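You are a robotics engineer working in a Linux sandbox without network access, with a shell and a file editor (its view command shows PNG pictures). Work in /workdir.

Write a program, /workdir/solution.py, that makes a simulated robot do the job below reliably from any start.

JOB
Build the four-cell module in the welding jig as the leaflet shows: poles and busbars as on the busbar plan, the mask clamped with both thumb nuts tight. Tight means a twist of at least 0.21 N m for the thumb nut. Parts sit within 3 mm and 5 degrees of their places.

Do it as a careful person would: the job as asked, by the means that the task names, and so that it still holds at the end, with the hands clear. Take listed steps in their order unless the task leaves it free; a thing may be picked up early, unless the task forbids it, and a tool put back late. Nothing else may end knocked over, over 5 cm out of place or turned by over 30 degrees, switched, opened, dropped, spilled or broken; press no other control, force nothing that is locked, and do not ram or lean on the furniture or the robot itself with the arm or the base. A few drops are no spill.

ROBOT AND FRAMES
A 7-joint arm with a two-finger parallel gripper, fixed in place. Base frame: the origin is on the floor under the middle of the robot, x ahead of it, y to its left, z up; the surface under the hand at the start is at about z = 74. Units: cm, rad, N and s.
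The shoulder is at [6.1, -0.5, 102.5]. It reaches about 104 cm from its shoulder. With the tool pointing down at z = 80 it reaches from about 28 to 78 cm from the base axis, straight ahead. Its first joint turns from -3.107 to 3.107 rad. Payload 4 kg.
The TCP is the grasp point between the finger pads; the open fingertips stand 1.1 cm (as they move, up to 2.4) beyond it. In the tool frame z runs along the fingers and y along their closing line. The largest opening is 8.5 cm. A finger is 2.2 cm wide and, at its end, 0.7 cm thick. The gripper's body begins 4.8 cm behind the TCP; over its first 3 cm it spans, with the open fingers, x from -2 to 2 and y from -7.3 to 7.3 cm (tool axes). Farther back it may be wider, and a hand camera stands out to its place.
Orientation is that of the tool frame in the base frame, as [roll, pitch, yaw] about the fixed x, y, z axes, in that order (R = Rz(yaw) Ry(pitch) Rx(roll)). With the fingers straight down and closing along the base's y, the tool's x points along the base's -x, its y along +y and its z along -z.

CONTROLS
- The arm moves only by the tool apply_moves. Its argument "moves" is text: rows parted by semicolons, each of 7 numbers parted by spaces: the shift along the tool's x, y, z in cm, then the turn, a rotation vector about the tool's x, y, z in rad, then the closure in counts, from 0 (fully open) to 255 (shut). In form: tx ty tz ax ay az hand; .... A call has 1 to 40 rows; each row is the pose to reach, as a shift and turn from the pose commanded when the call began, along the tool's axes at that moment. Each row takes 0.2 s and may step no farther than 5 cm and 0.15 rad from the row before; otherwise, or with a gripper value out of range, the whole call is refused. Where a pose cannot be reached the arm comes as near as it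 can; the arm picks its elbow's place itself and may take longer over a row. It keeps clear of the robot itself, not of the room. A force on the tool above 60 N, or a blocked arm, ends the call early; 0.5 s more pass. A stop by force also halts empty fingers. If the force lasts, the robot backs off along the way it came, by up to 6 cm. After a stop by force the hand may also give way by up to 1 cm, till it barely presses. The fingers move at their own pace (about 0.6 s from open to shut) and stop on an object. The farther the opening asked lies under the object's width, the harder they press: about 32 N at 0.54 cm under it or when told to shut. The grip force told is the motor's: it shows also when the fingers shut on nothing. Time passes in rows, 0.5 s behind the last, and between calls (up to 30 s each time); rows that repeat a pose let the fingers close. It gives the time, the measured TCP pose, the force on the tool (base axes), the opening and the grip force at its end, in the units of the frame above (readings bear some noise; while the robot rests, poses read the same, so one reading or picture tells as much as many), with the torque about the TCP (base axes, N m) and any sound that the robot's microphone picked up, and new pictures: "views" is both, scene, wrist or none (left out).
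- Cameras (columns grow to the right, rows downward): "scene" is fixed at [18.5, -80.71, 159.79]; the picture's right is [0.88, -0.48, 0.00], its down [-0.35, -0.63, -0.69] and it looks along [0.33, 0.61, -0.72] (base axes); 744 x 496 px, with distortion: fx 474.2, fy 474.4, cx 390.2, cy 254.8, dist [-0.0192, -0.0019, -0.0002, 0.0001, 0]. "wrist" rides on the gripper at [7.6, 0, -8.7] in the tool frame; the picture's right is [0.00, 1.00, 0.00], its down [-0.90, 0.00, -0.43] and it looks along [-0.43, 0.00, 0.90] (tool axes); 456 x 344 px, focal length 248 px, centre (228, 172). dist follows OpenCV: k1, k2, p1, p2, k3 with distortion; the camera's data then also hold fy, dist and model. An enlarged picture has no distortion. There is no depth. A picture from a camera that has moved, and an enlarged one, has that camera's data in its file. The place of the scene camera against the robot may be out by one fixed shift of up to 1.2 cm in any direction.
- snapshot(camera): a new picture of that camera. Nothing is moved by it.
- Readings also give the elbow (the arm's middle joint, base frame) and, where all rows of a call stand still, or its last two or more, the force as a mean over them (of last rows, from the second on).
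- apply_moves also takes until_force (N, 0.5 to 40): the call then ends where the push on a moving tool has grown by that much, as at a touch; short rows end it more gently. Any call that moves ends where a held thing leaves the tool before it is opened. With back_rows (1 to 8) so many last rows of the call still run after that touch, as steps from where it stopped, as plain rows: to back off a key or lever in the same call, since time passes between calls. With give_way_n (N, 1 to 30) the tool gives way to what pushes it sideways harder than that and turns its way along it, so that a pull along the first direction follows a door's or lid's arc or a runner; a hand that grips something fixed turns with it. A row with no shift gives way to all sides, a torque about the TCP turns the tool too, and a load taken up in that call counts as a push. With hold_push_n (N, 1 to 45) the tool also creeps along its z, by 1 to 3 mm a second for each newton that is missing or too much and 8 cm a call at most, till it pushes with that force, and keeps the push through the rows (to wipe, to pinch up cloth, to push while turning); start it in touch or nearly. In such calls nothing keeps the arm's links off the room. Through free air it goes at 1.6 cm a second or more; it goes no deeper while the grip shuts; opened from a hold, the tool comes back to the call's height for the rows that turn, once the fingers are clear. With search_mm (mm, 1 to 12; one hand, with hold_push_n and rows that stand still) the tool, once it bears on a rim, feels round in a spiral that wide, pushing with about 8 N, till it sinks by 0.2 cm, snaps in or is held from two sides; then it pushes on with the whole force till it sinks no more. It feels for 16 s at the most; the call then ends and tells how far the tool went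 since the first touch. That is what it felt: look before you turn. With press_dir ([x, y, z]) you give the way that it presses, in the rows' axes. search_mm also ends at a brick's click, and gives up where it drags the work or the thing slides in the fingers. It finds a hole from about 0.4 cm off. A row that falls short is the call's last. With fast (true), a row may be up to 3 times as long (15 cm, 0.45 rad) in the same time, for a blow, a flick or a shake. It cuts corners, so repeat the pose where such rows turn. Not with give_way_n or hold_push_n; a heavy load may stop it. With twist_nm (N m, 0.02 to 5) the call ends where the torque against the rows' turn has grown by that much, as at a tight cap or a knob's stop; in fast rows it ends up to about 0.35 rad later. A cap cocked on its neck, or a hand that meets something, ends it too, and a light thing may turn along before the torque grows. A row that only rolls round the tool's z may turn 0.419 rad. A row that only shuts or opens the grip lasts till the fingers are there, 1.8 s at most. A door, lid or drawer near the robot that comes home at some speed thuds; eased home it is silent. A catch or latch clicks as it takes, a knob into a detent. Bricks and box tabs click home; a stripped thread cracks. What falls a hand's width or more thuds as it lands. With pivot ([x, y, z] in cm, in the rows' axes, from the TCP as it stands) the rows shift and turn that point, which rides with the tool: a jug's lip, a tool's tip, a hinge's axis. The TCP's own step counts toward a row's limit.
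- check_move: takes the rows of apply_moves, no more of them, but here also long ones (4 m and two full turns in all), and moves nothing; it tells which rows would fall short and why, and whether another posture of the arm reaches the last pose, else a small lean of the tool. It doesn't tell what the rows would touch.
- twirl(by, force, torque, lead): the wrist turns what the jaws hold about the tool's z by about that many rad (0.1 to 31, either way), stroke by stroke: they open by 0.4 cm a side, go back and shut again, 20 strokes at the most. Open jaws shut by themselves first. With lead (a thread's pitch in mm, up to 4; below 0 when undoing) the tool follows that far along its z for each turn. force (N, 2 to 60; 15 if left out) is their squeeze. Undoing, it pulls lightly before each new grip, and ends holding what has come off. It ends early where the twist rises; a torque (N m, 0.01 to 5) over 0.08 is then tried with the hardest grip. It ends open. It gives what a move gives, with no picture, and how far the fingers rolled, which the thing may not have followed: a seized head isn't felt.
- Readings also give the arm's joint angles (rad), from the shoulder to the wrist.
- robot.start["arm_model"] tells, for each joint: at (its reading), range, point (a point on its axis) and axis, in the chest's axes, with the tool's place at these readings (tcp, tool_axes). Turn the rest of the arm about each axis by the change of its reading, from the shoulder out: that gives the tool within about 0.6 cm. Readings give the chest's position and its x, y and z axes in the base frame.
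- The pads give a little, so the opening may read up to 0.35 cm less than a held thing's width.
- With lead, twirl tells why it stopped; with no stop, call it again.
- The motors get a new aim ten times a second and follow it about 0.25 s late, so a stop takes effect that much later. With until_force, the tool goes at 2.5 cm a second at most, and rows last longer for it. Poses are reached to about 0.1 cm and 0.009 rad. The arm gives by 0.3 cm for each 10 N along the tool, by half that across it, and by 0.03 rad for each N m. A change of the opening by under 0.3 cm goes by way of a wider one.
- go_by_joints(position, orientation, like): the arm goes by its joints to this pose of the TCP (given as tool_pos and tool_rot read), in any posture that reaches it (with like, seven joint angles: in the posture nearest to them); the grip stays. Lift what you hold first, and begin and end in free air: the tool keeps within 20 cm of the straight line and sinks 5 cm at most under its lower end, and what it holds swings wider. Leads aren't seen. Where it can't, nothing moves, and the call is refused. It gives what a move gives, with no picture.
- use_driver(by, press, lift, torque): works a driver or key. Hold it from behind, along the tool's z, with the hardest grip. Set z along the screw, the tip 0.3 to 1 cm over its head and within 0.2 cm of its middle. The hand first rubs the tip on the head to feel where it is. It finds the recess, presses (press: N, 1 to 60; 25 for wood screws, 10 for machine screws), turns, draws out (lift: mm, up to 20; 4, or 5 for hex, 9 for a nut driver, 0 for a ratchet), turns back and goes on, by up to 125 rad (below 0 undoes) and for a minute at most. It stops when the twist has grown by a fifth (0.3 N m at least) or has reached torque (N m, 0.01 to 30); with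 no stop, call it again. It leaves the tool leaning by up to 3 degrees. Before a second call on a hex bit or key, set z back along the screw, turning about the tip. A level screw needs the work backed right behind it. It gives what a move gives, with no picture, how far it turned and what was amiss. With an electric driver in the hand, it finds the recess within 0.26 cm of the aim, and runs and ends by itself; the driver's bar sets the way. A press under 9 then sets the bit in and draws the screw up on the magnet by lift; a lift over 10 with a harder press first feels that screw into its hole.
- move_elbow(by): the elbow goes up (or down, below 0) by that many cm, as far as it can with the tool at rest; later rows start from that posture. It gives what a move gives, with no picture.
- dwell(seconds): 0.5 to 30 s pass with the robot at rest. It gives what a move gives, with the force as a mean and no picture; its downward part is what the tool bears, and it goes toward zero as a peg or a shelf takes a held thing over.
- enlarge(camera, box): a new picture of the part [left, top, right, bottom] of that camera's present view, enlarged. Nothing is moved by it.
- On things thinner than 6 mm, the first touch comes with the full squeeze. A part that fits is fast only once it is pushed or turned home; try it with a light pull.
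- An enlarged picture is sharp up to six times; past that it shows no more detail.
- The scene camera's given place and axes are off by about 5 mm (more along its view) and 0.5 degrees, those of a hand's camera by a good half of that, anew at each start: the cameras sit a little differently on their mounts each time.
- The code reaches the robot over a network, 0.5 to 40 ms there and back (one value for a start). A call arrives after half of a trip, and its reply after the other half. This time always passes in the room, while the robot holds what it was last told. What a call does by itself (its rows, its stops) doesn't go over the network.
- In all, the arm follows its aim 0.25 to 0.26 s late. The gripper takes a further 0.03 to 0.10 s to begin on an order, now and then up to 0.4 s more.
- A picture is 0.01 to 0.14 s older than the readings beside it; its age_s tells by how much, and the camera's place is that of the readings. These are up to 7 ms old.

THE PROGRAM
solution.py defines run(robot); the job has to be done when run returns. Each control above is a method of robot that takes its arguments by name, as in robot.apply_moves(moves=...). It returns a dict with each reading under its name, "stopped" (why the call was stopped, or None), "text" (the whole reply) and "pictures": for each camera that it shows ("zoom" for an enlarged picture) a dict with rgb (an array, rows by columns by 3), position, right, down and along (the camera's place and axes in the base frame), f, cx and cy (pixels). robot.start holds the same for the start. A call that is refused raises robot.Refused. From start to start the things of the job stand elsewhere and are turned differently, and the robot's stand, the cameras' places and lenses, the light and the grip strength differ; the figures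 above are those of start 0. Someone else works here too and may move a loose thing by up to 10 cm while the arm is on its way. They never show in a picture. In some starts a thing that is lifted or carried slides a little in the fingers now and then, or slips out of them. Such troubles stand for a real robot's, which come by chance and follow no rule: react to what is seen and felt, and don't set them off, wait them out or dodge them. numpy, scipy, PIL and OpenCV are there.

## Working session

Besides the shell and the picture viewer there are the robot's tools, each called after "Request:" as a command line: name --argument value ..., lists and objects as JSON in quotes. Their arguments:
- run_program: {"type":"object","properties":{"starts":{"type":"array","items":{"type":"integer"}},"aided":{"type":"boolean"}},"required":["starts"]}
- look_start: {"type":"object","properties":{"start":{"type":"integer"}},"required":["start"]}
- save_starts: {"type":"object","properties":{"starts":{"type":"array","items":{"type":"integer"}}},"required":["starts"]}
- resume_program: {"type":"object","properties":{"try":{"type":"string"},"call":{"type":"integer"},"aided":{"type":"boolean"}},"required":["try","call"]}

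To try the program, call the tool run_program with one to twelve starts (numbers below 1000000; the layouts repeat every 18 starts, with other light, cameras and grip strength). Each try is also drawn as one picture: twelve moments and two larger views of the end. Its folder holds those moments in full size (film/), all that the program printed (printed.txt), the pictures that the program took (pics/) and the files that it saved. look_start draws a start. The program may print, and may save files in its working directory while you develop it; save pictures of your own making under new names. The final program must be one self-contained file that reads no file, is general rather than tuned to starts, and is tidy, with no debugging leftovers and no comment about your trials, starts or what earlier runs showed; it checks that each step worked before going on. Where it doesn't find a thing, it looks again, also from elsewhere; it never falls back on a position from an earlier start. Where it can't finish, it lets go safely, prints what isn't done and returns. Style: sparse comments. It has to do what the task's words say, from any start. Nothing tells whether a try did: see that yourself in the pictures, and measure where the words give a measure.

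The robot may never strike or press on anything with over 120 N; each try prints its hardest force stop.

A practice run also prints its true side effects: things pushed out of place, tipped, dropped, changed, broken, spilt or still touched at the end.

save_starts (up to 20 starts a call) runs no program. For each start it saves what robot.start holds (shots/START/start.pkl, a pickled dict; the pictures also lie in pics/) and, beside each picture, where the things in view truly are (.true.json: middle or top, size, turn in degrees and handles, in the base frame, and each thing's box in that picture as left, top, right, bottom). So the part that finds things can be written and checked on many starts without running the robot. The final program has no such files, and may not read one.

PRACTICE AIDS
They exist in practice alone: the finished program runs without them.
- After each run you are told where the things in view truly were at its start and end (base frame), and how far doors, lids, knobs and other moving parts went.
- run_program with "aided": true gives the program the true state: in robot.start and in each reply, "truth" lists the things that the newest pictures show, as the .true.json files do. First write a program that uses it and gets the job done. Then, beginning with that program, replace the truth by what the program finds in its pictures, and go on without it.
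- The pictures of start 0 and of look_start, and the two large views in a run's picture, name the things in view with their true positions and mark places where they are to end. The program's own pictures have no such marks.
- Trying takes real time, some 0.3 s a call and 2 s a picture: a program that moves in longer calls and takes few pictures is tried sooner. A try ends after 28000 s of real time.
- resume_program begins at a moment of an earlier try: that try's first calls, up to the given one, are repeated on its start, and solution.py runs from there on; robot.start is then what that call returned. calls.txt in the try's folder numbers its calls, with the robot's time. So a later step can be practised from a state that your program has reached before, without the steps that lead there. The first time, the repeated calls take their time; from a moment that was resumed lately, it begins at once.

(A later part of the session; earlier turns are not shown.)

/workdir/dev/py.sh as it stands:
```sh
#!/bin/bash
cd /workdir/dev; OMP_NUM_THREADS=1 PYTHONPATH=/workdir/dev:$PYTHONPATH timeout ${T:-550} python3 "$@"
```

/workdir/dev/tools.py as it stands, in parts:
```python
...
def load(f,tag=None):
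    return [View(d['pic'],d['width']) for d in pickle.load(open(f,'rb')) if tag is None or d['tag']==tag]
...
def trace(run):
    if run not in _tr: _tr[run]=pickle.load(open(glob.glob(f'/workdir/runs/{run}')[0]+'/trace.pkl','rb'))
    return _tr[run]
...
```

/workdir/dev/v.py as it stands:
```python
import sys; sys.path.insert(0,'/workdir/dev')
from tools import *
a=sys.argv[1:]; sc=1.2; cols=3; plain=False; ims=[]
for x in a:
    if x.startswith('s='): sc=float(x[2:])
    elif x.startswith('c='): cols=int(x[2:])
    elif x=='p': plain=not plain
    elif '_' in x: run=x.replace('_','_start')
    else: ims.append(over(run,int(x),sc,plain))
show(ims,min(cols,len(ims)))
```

```bash
cd /workdir; awk '/FORCED DROP/{f=1} f' runs/036_start162/trace.txt | head -70 | cut -c1-220; cat dev/tools.py | head -130
```

```text
 690.3 #461   FORCED DROP [ 58.06 -23.93  98.  ]
 693.6 #462   apply_moves {} [ 58.53 -21.42  99.1 ] F [ 0.5 -0.2 -0.2] w 3.24 joints allow a turn about the tool's z of: [3.84, -2.967] | heard: thud
 695.0 #463   TROUBLE hover the link busbar slipped out of the fingers
 695.0 #463  recover 
 695.0 #463   look_again 
 714.8 #480    confirm mask True [ 72.44 -14.24  73.93] r[ -0.    0.  -84.4] 0.71
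 714.8 #480    confirm red end busbar True [ 48.45 -29.    75.73] r[  0.    0.  -90.2] 0.67
 714.8 #480    seek link busbar 1 2459  [] cpu 3
 714.8 #480    seek link busbar 1 9769  [] cpu 9
 714.8 #480    find_parts cpu 9
 714.8 #480    seek link busbar 1 2459 tumbled [] cpu 4
 714.8 #480    seek link busbar 1 9769 tumbled [] cpu 12
 714.8 #480    find_parts cpu 12
 714.8 #480   search_table
 772.5 #501    confirm mask True [ 72.48 -14.23  73.93] r[ -0.    0.  -84.4] 0.74
 772.5 #501    seek link busbar 1 29528  [] cpu 33
 772.5 #501    find_parts cpu 33
 772.5 #501    seek link busbar 1 29528 tumbled [] cpu 39
 772.5 #501    find_parts cpu 39
 772.5 #501  STEP 11 link busbar [-0.618, 0.525, 0.291, 0.892, -0.148, 1.744, 2.168]
 772.5 #501  plan final True open 4.0/1.8 run 2.2 lean 0.00/0.00 spin -0.83 merit 1.85 to [59.34 -6.01 86.53] r[ -0.   0. -90.]
 772.5 #501  take link busbar[ 53.48 -44.02  75.73] r[ 0.  -0.  89.7] 
 772.5 #501   plan final True open 4.0/1.8 run 2.2 lean 0.00/0.00 spin -0.83 merit 1.85 to [59.34 -6.01 86.53] r[ -0.   0. -90.]
 809.1 #504   confirm link busbar True [ 53.48 -44.    75.73] r[-0.  0. 90.] 0.77
 809.1 #504   plan final True open 4.0/1.8 run 2.2 lean 0.00/0.00 spin -0.82 merit 1.85 to [59.34 -6.01 86.53] r[ -0.   0. -90.]
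 813.7 #508   confirm link busbar True [ 53.49 -44.02  75.73] r[-0.   0.  89.9] 0.83
 813.7 #508   confirm link busbar True [ 53.49 -44.01  75.73] r[-0.  0. 90.] 0.82
 818.5 #511  hover 
 818.5 #511   low route 3.5 3 3 top 100
 825.5 #514   hold [-0.07 -0.01  2.57] pitch -0.1 0.85 jig [-1.67 -0.12 15.54] up [0.03 0.14] yaw -90.0 w 1.77 F [ 0.   0.1 -0.3]
 825.5 #514  insert 
 828.0 #517   hold [-0.07 -0.01  2.58] pitch 0.1 0.86 jig [-1.54 -0.07 12.44] up [0.01 0.28] yaw -90.0 w 1.77 F [ 0.4  0.8 -0.6]
 831.7 #519   apply_moves {'until_force': 5.0} [59.33 -5.91 89.19] F [0.3 0.4 1. ] w 1.77 stopped in row 5: the force on the tool changed by as much as was asked; the commanded pos
 831.7 #519   lowered to 0.08
 834.8 #521  left at [-1.62  0.02 11.48] r[ -0.2  -0.3 -90. ]
 841.2 #526  inspect link busbar [ 0.   -0.06  0.11] r[ 3.2  0.5 -0.2] 0.83 ev 135 views 2
 841.2 #526  recheck link busbar [0.08 0.   0.14] r[ 1.3 -0.8 -0.5] 0.86 ev 69 views 2
 841.2 #526  STEP 12 link busbar [0.244, 0.648, 0.689, 1.208, -0.403, 1.417, -0.23]
 841.2 #526  look_again   
 861.9 #543   confirm red end busbar True [ 48.47 -29.01  75.73] r[ -0.   -0.  -89.7] 0.71
 861.9 #543   confirm black end busbar True [ 48.46 -36.51  75.73] r[  0.    0.  -90.1] 0.65
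 861.9 #543   seek link busbar 1 2462  [] cpu 3
 861.9 #543   seek link busbar 1 2462 tumbled [] cpu 3
 861.9 #543  search_table
 901.4 #564   confirm mask True [ 72.47 -14.2   73.93] r[ -0.    0.  -84.4] 0.75
 901.4 #564   seek link busbar 1 29528  [] cpu 31
 901.4 #564   find_parts cpu 31
 901.4 #564   seek link busbar 1 29528 tumbled [] cpu 31
 901.4 #564   find_parts cpu 31
 901.4 #564  look_again   
 953.2 #581   confirm black end busbar True [ 48.46 -36.54  75.73] r[  0.   -0.  -89.7] 0.66
 953.2 #581   seek link busbar 1 2449  [] cpu 2
 953.2 #581   seek link busbar 1 2449 tumbled [] cpu 2
 953.2 #581  look_again   
 976.9 #598   confirm mask True [ 72.45 -14.23  73.93] r[  0.    0.  -84.3] 0.68
 976.9 #598   confirm red end busbar True [ 48.46 -29.    75.73] r[  0.   -0.  -90.1] 0.67
 976.9 #598   seek link busbar 1 2449  [] cpu 3
 976.9 #598   seek link busbar 1 2449 tumbled ['[ 67.19 -16.89  74.96] r[-10.2  24.2  46.5] 0.56'] cpu 4
 976.9 #598  plan final False open 2.4/0.9 run 2.0 lean 0.44/0.00 spin -0.71 merit 0.79 to [ 49.5  -15.5   73.93] r[ 0.   0.  67.5]
 976.9 #598  take link busbar[ 67.19 -16.89  74.96] r[-10.2  24.2  46.5] 
 976.9 #598   plan final False open 2.4/0.9 run 2.0 lean 0.44/0.00 spin -0.71 merit 0.79 to [ 49.5  -15.5   73.93] r[ 0.   0.  67.5]
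 992.7 #601   confirm link busbar True [ 67.19 -16.89  74.9 ] r[-11.6  23.9  47. ] 0.65
 992.7 #601   plan final False open 1.9/0.9 run 2.0 lean 0.45/0.00 spin -0.72 merit 0.73 to [ 49.5  -15.5   73.93] r[ 0.   0.  67.5]
 997.2 #605   confirm link busbar True [ 67.19 -16.87  74.85] r[-11.3  24.   47.2] 0.63
 997.2 #605   confirm link busbar True [ 67.13 -16.87  74.78] r[-10.5  23.3  46.5] 0.69
1002.9 #609   TROUBLE take the grip on the link busbar is 0.0 cm wide
1002.9 #609  recover 
1002.9 #609   look_again 
1023.6 #626    confirm mask True [ 72.48 -14.26  73.94] r[  0.    0.  -84.4] 0.75
1023.6 #626    confirm link busbar True [ 67.12 -17.13  74.99] r[-10.   24.7  46.1] 0.69
import sys,pickle,importlib.util,glob
import numpy as np,cv2
np.set_printoptions(suppress=True,precision=3,linewidth=170)
src=''.join(open(f).read() for f in sorted(glob.glob('/workdir/dev/[a-w]_*.py')))
open('/tmp/lib_all.py','w').write(src)
sys.path.insert(0,'/tmp')
from lib_all import *
import lib_all
def load(f,tag=None):
    return [View(d['pic'],d['width']) for d in pickle.load(open(f,'rb')) if tag is None or d['tag']==tag]
def ortho(v,c,w,h,res=0.03,u=-EY,up=EX,grid=1.0):
    # picture: right=u, up=up, centred at c
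    a=(np.arange(int(w/res))+.5)*res-w/2; b=h/2-(np.arange(int(h/res))+.5)*res
    P=np.array(c,float)+a[None,:,None]*u+b[:,None,None]*up
    px,_=v.project(P); im=sample(v.rgb,px).copy(); im[~v.inside(px,0)]=0
    if grid:
        for k in np.arange(-int(w/2/grid),int(w/2/grid)+1):
            x=int((k*grid+w/2)/res); cv2.line(im,(x,0),(x,8 if k%5 else 16),(255,255,0),1)
        for k in np.arange(-int(h/2/grid),int(h/2/grid)+1):
            y=int((h/2-k*grid)/res); cv2.line(im,(0,y),(8 if k%5 else 16,y),(255,255,0),1)
    return im
def show(ims,cols=3,f='/tmp/a.png',sc=1):
    ims=[cv2.resize(i,None,fx=sc,fy=sc,interpolation=cv2.INTER_AREA if sc<1 else cv2.INTER_CUBIC) if sc!=1 else i for i in ims]
    w=max(i.shape[1] for i in ims);h=max(i.shape[0] for i in ims)
    M=np.zeros((h*(-(-len(ims)//cols)),w*cols,3),np.uint8)
    for k,i in enumerate(ims): M[k//cols*h:k//cols*h+i.shape[0],k%cols*w:k%cols*w+i.shape[1]]=i
    cv2.imwrite(f,M[...,::-1])
def draw(v,bodies,scene=(),sc=2,crop=None):
    im=cv2.resize(v.rgb,None,fx=sc,fy=sc,interpolation=cv2.INTER_CUBIC)
    for b in bodies:
        e=Edges(b,v,list(scene)+[x for x in bodies if x not in scene],0.12)
        if not e.count: continue
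        _,m,l=e.misses(0.06)
        for p,n,k in zip(e.pixels,e.normal,l):
            t=np.array([n[1],-n[0]])*1.5; c=(p+.5)*sc-.5
            cv2.line(im,tuple(((c-t)*16).astype(int)),tuple(((c+t)*16).astype(int)),(0,255,0) if k>.4 else (255,0,255),1,cv2.LINE_AA,4)
    return im
def fit_dims(make,P,free,body,views,scene=(),reaches=(0.4,0.25,0.15,0.1,0.1),slack=LEVEL,others=(),calibrate=False):
    P=dict(P); anchor=body.T.copy()
    for reach in reaches:
        body.shape=make(**P)
        if calibrate: fit([body]+list(others),views,scene,(reach,),slack,calibrate=True)
        E=[e for e in (Edges(body,v,scene,reach) for v in views) if e.count]
        D=[]
        for e in E:
            T=body.seen_from(e.view); base=outline(body.shape,T,e.view.eye)[0]
            D.append(np.stack([(outline(make(**{**P,k:P[k]+1e-5}),T,e.view.eye)[0]-base)[e.index]/1e-5 for k in free],2) if len(E)<4 else None) if len(E)<4 else None
        if len(E)>=4:
            sh=[make(**{**P,k:P[k]+1e-5}) for k in free]; D=[]
            for e in E:
                T=body.seen_from(e.view); base=outline(body.shape,T,e.view.eye)[0]
                D.append(np.stack([(outline(s,T,e.view.eye)[0]-base)[e.index]/1e-5 for s in sh],2))
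        for tol in reach*np.array([.7,.45,.3,.25,.25]):
            st=np.r_[slack**-2.,np.full(len(free),4.)]; H=np.diag(st); g=st*np.r_[offset(body.T,anchor,body.shape.middle),np.zeros(len(free))]
            ms=[]
            for e,d in zip(E,D):
                w,m,l=e.misses(tol); pull=e.pull(w); T=body.seen_from(e.view)
                fr=e.view.tool[:3,:3] if body.held else np.eye(3)
                J=np.hstack([pull@fr,np.cross(w-apply(T,body.shape.middle),pull)@fr,np.einsum('ni,nik->nk',pull@T[:3,:3],d)])
                W=e.weight*l**2/(.06**2+e.scale**2); H+=J.T@(J*W[:,None]); g+=J.T@(W*m); ms+=list(m[l>.3])
            s=-np.linalg.solve(H,g)
            body.T=shifted(turned(body.T,s[3:6],body.middle),s[:3])
            for k,x in zip(free,s[6:]): P[k]+=x
            for e,d in zip(E,D): e.points=e.points+d@s[6:]
    body.shape=make(**P); sd=np.sqrt(np.diag(np.linalg.inv(H)))[6:]
    print(', '.join(f'{k}={P[k]:.3f}({x:.3f})' for k,x in zip(free,sd)),'| rms %.3f n %d/%d'%(np.sqrt(np.mean(np.square(ms))),len(ms),sum(e.count for e in E)),body.T[:3,3],np.degrees(rotvec(body.T[:3,:3])))
    return P
ALL={s.name:s for s in (TABLE,WALL,JIG,RACK,TRAY,LEAFLET,PLAN,CELL,PLATE,SEPARATOR,COVER,MASK,NUT,LINK,RED_BAR,BLACK_BAR)}
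ALL.update({'flat cell':CELL,'insulating cover':COVER,'welding mask':MASK})
Z=lambda d:rot(np.radians(d)*EZ)
def world(k):
    View.fix,View.gain,border,L=pickle.load(open(f'/workdir/dev/world{k}.pkl','rb'))
    B=Bench(); B.border=border; B.fixtures=[]
    for n,T,s in L:
        b=Body(ALL[n],T); b.score=s; (B.loose if b.shape in STOCK else B.fixtures).append(b)
    B.table,B.jig,B.tray,B.rack=B.fixtures[:4]
    return B
def around(vs,p,r=9,n=6,px=200):
    out=[]
    for v in vs:
        u,d=v.project(np.array(p,float))
        if v.inside(u,0):
            h=r/d*v.f; M=np.array([[px/2/h,0,px/2-u[0]*px/2/h],[0,px/2/h,px/2-u[1]*px/2/h]]); out.append(cv2.warpAffine(v.rgb,M,(px,px),flags=cv2.INTER_CUBIC))
    return (out+[np.zeros((px,px,3),np.uint8)]*n)[:n]
def mkbody(t):
    b=Body(ALL[t[0]],t[1].copy(),t[2]); b.score=t[3]; b.width=t[4]; return b
def mkbench(s):
    View.fix,View.gain=s['fix'],s['gain']
    B=Bench(); B.border=s['border']; B.fixtures,B.loose,B.mounted=([mkbody(t) for t in s[k]] for k in ('fixtures','loose','mounted'))
    if len(B.fixtures)>3: B.table,B.jig,B.tray,B.rack=B.fixtures[:4]
    return B,(s['held'] and mkbody(s['held']))
_tr={}
def trace(run):
    if run not in _tr: _tr[run]=pickle.load(open(glob.glob(f'/workdir/runs/{run}')[0]+'/trace.pkl','rb'))
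    return _tr[run]
def tv(run,n):
    """view, bench, held at call n"""
    d=[v for v in trace(run)['views'] if v['n']>=n][0]
    pic=dict(d['pic']); pic['rgb']=cv2.imdecode(np.frombuffer(pic['rgb'],np.uint8),1)
    return (View(pic,d['width']),)+mkbench(d['state'])
def over(run,n,sc=1.3,plain=False):
    v,B,h=tv(run,n); bs=[b for b in B.scene() if b.shape is not TABLE]+([h] if h else [])
    im=draw(v,[] if plain else bs,bs,sc); cv2.putText(im,str(n),(3,15),0,.5,(255,255,0),1); return im
def topmap(B,extra=(),sc=4.2):
    im=np.full((int(85*sc),int(130*sc),3),255,np.uint8)
    px=lambda p:np.round(np.stack([(65-p[...,1])*sc,(100-p[...,0])*sc],-1)*16).astype(np.int32)
    cv2.polylines(im,[px(B.border)],True,(0,150,0),1,cv2.LINE_AA,4)
    for r in (72,):
        cv2.polylines(im,[px(np.array([[6.1,-.5,0]+r*heading(a) for a in np.linspace(-1.2,1.2,50)]))],False,(255,0,0),1,cv2.LINE_AA,4)
    C={CELL:(0,0,255),PLATE:(0,0,0),COVER:(255,120,0),NUT:(200,160,0),MASK:(150,0,150),RED_BAR:(255,0,0)}
    for b in B.scene()[1:]+list(extra):
        for k in b.shape.blocks:
            P=apply(b.T,k[:3]+k[3:6]*np.array(list(itertools.product((1,-1),repeat=3))))
            cv2.polylines(im,[cv2.convexHull(px(P))],True,C.get(b.shape,(130,130,130)),1,cv2.LINE_AA,4)
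    return im
class _R: pass
def mk(run,n):
    t=trace(run); r=_R(); am=t['start']['arm_model']
    r.start={'arm_model':am,'chest position':[0,0,102.48],'tool_pos':[45,0,110],'tool_rot':[PI,0,PI],'width':8.5,'joint angles':am['at']}
    S={v['n']:v['state'] for v in t['views']}; S.update(t['states']); k=max(k for k in S if k<=n)
    m=Builder(r); m.bench,m.held=mkbench(S[k]); m.arm.aim=S[k]['aim']; return m
def P_(T): return "%s r%s" % (T[:3, 3].round(2), np.round(np.degrees(rotvec(T[:3, :3])), 1))
```

```bash
cd /workdir; sed -n 468,520p runs/036_start161/trace.txt | grep -v "^11[89]" | cut -c1-330; python - <<'E'
import pickle
t=pickle.load(open('/workdir/runs/036_start161/trace.pkl','rb'))
print(t['start']['arm_model'])
E
```

```text
1106.7 #729   FORCED DROP [ 44.56 -17.08 100.22]
1111.8 #731   TROUBLE hover the thumb nut slipped out of the fingers
1111.8 #731  recover 
1111.8 #731   look_again 
1129.8 #748    seek thumb nut 1 1255  [] cpu 1
1129.8 #748    seek thumb nut 1 5022  [] cpu 1
1129.8 #748    seek thumb nut 1 1255 tumbled ['[ 48.3  -15.54  90.47] r[-133.9 -120.3    0. ] 0.78'] cpu 1
1129.8 #748  STEP 16 thumb nut [-0.447, 0.199, -0.276, 1.894, 0.079, 0.96, 2.079]
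1129.8 #748  plan final False open 4.9/2.7 run 2.7 lean 0.59/1.00 spin 0.34 merit 0.91 to [ 58.5  -15.66  75.34] r[90.  0.  0.]
1129.8 #748  plan cpu 6
1129.8 #748  take thumb nut[ 48.3  -15.54  90.47] r[-133.9 -120.3    0. ] 
1129.8 #748   plan final False open 4.9/2.7 run 2.7 lean 0.59/1.00 spin 0.34 merit 0.91 to [ 58.5  -15.66  75.34] r[90.  0.  0.]
1129.8 #748   plan cpu 5
1149.1 #751   confirm thumb nut True [ 48.39 -15.55  90.5 ] r[-133.9 -120.3    0. ] 0.82
1149.1 #751   plan final False open 4.9/2.7 run 2.8 lean 0.59/0.98 spin 0.17 merit 0.89 to [ 58.5  -17.34  75.34] r[  0.  127.3 127.3]
1149.1 #751   plan cpu 5
1158.1 #755   confirm thumb nut True [ 48.47 -15.56  90.55] r[-133.9 -120.3   -0. ] 0.82
1158.1 #755   confirm thumb nut True [ 48.44 -15.54  90.53] r[-133.9 -120.3   -0. ] 0.86
1163.2 #758  set_down 
1163.2 #758   low route 2.9 3 13 top 96
1169.5 #761   hold [-0.6  -0.01  1.25] pitch 146.3 0.85 jig [12.49 -1.32  4.12] up [ 0.04 57.3 ] yaw 180.0 w 2.59 F [-0.7  0.3 -0.1]
1173.6 #763   apply_moves {'until_force': 3} [ 58.54 -18.1   76.63] F [-0.1 -0.3  1. ] w 2.59 stopped in row 7: the force on the tool changed by as much as was asked; the commanded pos
1176.8 #765   left at [12.51 -1.38  0.28] r[ -0.1 127.3 127.2]
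1176.8 #765  take thumb nut[ 58.54 -17.39  75.34] r[ -0.1 127.4 127.2] 
1176.8 #765   plan final False open 4.9/2.7 run 3.3 lean 0.59/0.98 spin 0.91 merit 1.52 to [ 58.5  -16.5   73.97] r[0. 0. 0.]
{'at': [-0.04904, 0.29793, 0.4585, 1.37026, -0.13073, 1.5029, -2.64243], 'range': [[-3.05433, 3.05433], [-2.19911, 2.19911], [-3.05433, 3.05433], [0.03491, 2.53073], [-3.05433, 3.05433], [-2.04204, 2.04204], [-3.05433, 3.05433]], 'point': [[6.0, 0.0, -12.84], [5.97, -0.54, 0.0], [12.11, -1.48, 20.11], [18.58, -1.22, 40.14], [37.14, -10.61, 38.65], [46.43, -15.65, 37.93], [46.44, -15.63, 21.19]], 'axis': [[0.0, 0.0, 1.0], [0.0489, 0.9988, 0.0], [-0.2932, 0.0144, -0.9559], [0.4665, 0.8749, -0.1299], [-0.8762, 0.4772, 0.0675], [0.4783, 0.8782, 0.0001], [-0.0003, 0.0001, 1.0]], 'slides': [False, False, False, False, False, False, False], 'tcp': [46.44, -15.64, 6.98], 'tool_axes': [[-1.0, -0.0004, -0.0003], [-0.0004, 1.0, -0.0001], [0.0003, -0.0001, -1.0]]}
```

```bash
cd /workdir; awk '/FORCED DROP/{f=1} f' runs/036_start162/trace.txt | tail -n +71 | grep -E "link busbar|plan" | grep -v seek | cut -c1-170 | head -60; cd dev; ./py.sh v.py 036_162 601 605 s=0.9
```

```text
1023.6 #626  STEP 12 link busbar [-0.03, 0.703, 0.44, 1.112, -0.304, 1.286, 2.367]
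1023.6 #626  plan final False open 2.4/0.9 run 2.0 lean 0.45/0.00 spin -0.71 merit 0.32 to [ 49.5  -18.5   73.93] r[ 0.   0.  67.5]
1023.6 #626  take link busbar[ 67.12 -17.13  74.99] r[-10.   24.7  46.1] 
1023.6 #626   plan final False open 2.4/0.9 run 2.0 lean 0.45/0.00 spin -0.71 merit 0.32 to [ 49.5  -18.5   73.93] r[ 0.   0.  67.5]
1032.7 #629   confirm link busbar True [ 67.11 -17.1   74.88] r[-11.6  25.2  47.5] 0.79
1032.7 #629   plan final False open 1.9/0.9 run 2.0 lean 0.47/0.00 spin -0.70 merit 0.23 to [ 49.5  -18.5   73.93] r[ 0.   0.  67.5]
1037.3 #633   confirm link busbar True [ 67.09 -17.09  74.85] r[-11.4  25.3  47.7] 0.63
1037.3 #633   confirm link busbar True [ 67.09 -17.1   74.84] r[-11.8  25.8  47.8] 0.73
1042.8 #637   TROUBLE take the grip on the link busbar is 0.0 cm wide
1063.5 #654    confirm link busbar True [ 67.11 -17.27  74.99] r[-10.7  24.4  47.5] 0.71
1063.5 #654  STEP 12 link busbar [0.061, 0.735, 0.637, 1.114, -0.435, 1.318, 2.443]
1063.5 #654  plan final False open 2.4/0.9 run 2.0 lean 0.45/0.00 spin -0.67 merit 0.68 to [ 49.5  -18.5   73.93] r[ 0.   0.  67.5]
1063.5 #654  take link busbar[ 67.11 -17.27  74.99] r[-10.7  24.4  47.5] 
1063.5 #654   plan final False open 2.4/0.9 run 2.0 lean 0.45/0.00 spin -0.67 merit 0.68 to [ 49.5  -18.5   73.93] r[ 0.   0.  67.5]
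1072.4 #657   confirm link busbar True [ 67.12 -17.28  74.9 ] r[-11.7  23.6  48.3] 0.65
1072.4 #657   plan final False open 2.4/0.9 run 2.0 lean 0.45/0.00 spin -0.69 merit 0.64 to [ 49.5  -18.5   73.93] r[ 0.   0.  67.5]
1077.2 #661   confirm link busbar True [ 67.1  -17.27  74.88] r[-11.4  23.4  48.2] 0.70
1077.2 #661   confirm link busbar True [ 67.08 -17.27  74.85] r[-11.4  23.2  48.2] 0.73
1082.7 #665   TROUBLE take the grip on the link busbar is 0.0 cm wide
1103.6 #682    confirm link busbar True [ 67.11 -17.35  74.99] r[-11.1  24.2  49. ] 0.71
1103.6 #682  STEP 12 link busbar [0.14, 0.778, 0.843, 1.121, -0.586, 1.365, 2.538]
1103.6 #682  plan final False open 2.4/0.9 run 2.0 lean 0.45/0.00 spin -0.66 merit 0.14 to [ 49.5  -18.5   73.93] r[ 0.   0.  67.5]
1103.6 #682  take link busbar[ 67.11 -17.35  74.99] r[-11.1  24.2  49. ] 
1103.6 #682   plan final False open 2.4/0.9 run 2.0 lean 0.45/0.00 spin -0.66 merit 0.14 to [ 49.5  -18.5   73.93] r[ 0.   0.  67.5]
1112.8 #685   confirm link busbar True [ 67.12 -17.39  74.93] r[-12.4  23.7  50.1] 0.65
1112.8 #685   plan final False open 1.9/0.9 run 2.0 lean 0.45/0.00 spin -0.66 merit -0.12 to [ 49.5  -18.5   73.93] r[ 0.   0.  67.5]
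1117.3 #689   confirm link busbar True [ 67.13 -17.38  74.9 ] r[-11.6  23.7  49.8] 0.66
1117.3 #689   confirm link busbar True [ 67.07 -17.38  74.83] r[-10.9  22.2  49. ] 0.80
1123.0 #693   TROUBLE take the grip on the link busbar is 0.0 cm wide
1143.7 #710    confirm link busbar True [ 67.12 -17.5   75.01] r[-11.6  23.9  49.5] 0.71
1143.7 #710  STEP 12 link busbar [0.211, 0.85, 1.07, 1.119, -0.759, 1.447, 2.63]
1143.7 #710  plan final False open 2.4/0.9 run 2.0 lean 0.45/0.00 spin -0.66 merit -0.73 to [ 49.5  -18.5   73.93] r[ 0.   0.  67.5]
1143.7 #710  take link busbar[ 67.12 -17.5   75.01] r[-11.6  23.9  49.5] 
1143.7 #710   plan final False open 2.4/0.9 run 2.0 lean 0.45/0.00 spin -0.66 merit -0.73 to [ 49.5  -18.5   73.93] r[ 0.   0.  67.5]
1152.7 #713   confirm link busbar True [ 67.12 -17.53  74.91] r[-12.4  23.3  50.2] 0.79
1152.7 #713   plan final False open 3.1/0.9 run 2.0 lean 0.44/0.00 spin -0.67 merit -1.17 to [ 49.5  -18.5   73.93] r[ 0.   0.  67.5]
1157.0 #717   confirm link busbar True [ 67.09 -17.49  74.9 ] r[-11.9  23.4  50.1] 0.64
1157.0 #717   confirm link busbar True [ 67.09 -17.51  74.88] r[-12.5  23.3  50.1] 0.74
1162.9 #721   TROUBLE take the grip on the link busbar is 0.0 cm wide
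1183.8 #738    confirm link busbar True [ 67.11 -17.65  75.01] r[-11.5  23.9  50. ] 0.72
1183.8 #738  STEP 12 link busbar [0.239, 0.887, 1.175, 1.124, -0.84, 1.484, 2.672]
1183.8 #738  plan final False open 1.9/0.9 run 2.0 lean 0.45/0.00 spin -0.64 merit -1.58 to [ 49.5  -18.5   73.93] r[ 0.   0.  67.5]
1183.8 #738  take link busbar[ 67.11 -17.65  75.01] r[-11.5  23.9  50. ] 
1183.8 #738   plan final False open 1.9/0.9 run 2.0 lean 0.45/0.00 spin -0.64 merit -1.58 to [ 49.5  -18.5   73.93] r[ 0.   0.  67.5]
1192.6 #741   confirm link busbar True [ 67.09 -17.65  74.91] r[-12.3  23.2  50.8] 0.72
1192.6 #741   plan final False open 2.4/0.9 run 2.0 lean 0.44/0.00 spin -0.65 merit -1.65 to [ 49.5  -18.5   73.93] r[ 0.   0.  67.5]
1196.9 #745   confirm link busbar True [ 67.11 -17.65  74.89] r[-11.8  23.2  50.6] 0.58
1196.9 #745   confirm link busbar True [ 67.05 -17.65  74.84] r[-11.6  22.9  50.3] 0.70
1202.6 #749   TROUBLE take the grip on the link busbar is 0.0 cm wide
1223.4 #766    confirm link busbar True [ 67.11 -17.81  74.99] r[-11.5  23.9  51. ] 0.72
1223.4 #766  STEP 12 link busbar [0.229, 0.876, 1.148, 1.119, -0.819, 1.48, 2.66]
1223.4 #766  plan final False open 2.4/0.9 run 2.0 lean 0.45/0.00 spin -0.63 merit -2.00 to [ 49.5  -18.5   73.93] r[ 0.   0.  67.5]
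1223.4 #766  take link busbar[ 67.11 -17.81  74.99] r[-11.5  23.9  51. ] 
1223.4 #766   plan final False open 2.4/0.9 run 2.0 lean 0.45/0.00 spin -0.63 merit -2.00 to [ 49.5  -18.5   73.93] r[ 0.   0.  67.5]
1232.2 #769   confirm link busbar True [ 67.1  -17.81  74.89] r[-12.8  23.5  51.6] 0.65
1232.2 #769   plan final False open 3.1/0.9 run 2.0 lean 0.45/0.00 spin -0.65 merit -2.44 to [ 49.5  -18.5   73.93] r[ 0.   0.  67.5]
1236.9 #773   confirm link busbar True [ 67.11 -17.81  74.87] r[-12.5  23.2  51.9] 0.70
1236.9 #773   confirm link busbar True [ 67.08 -17.81  74.85] r[-12.5  22.8  51.5] 0.69
1242.6 #777   TROUBLE take the grip on the link busbar is 0.0 cm wide
1263.5 #794    confirm link busbar True [ 67.12 -17.92  75.01] r[-11.8  23.9  52.9] 0.74
```

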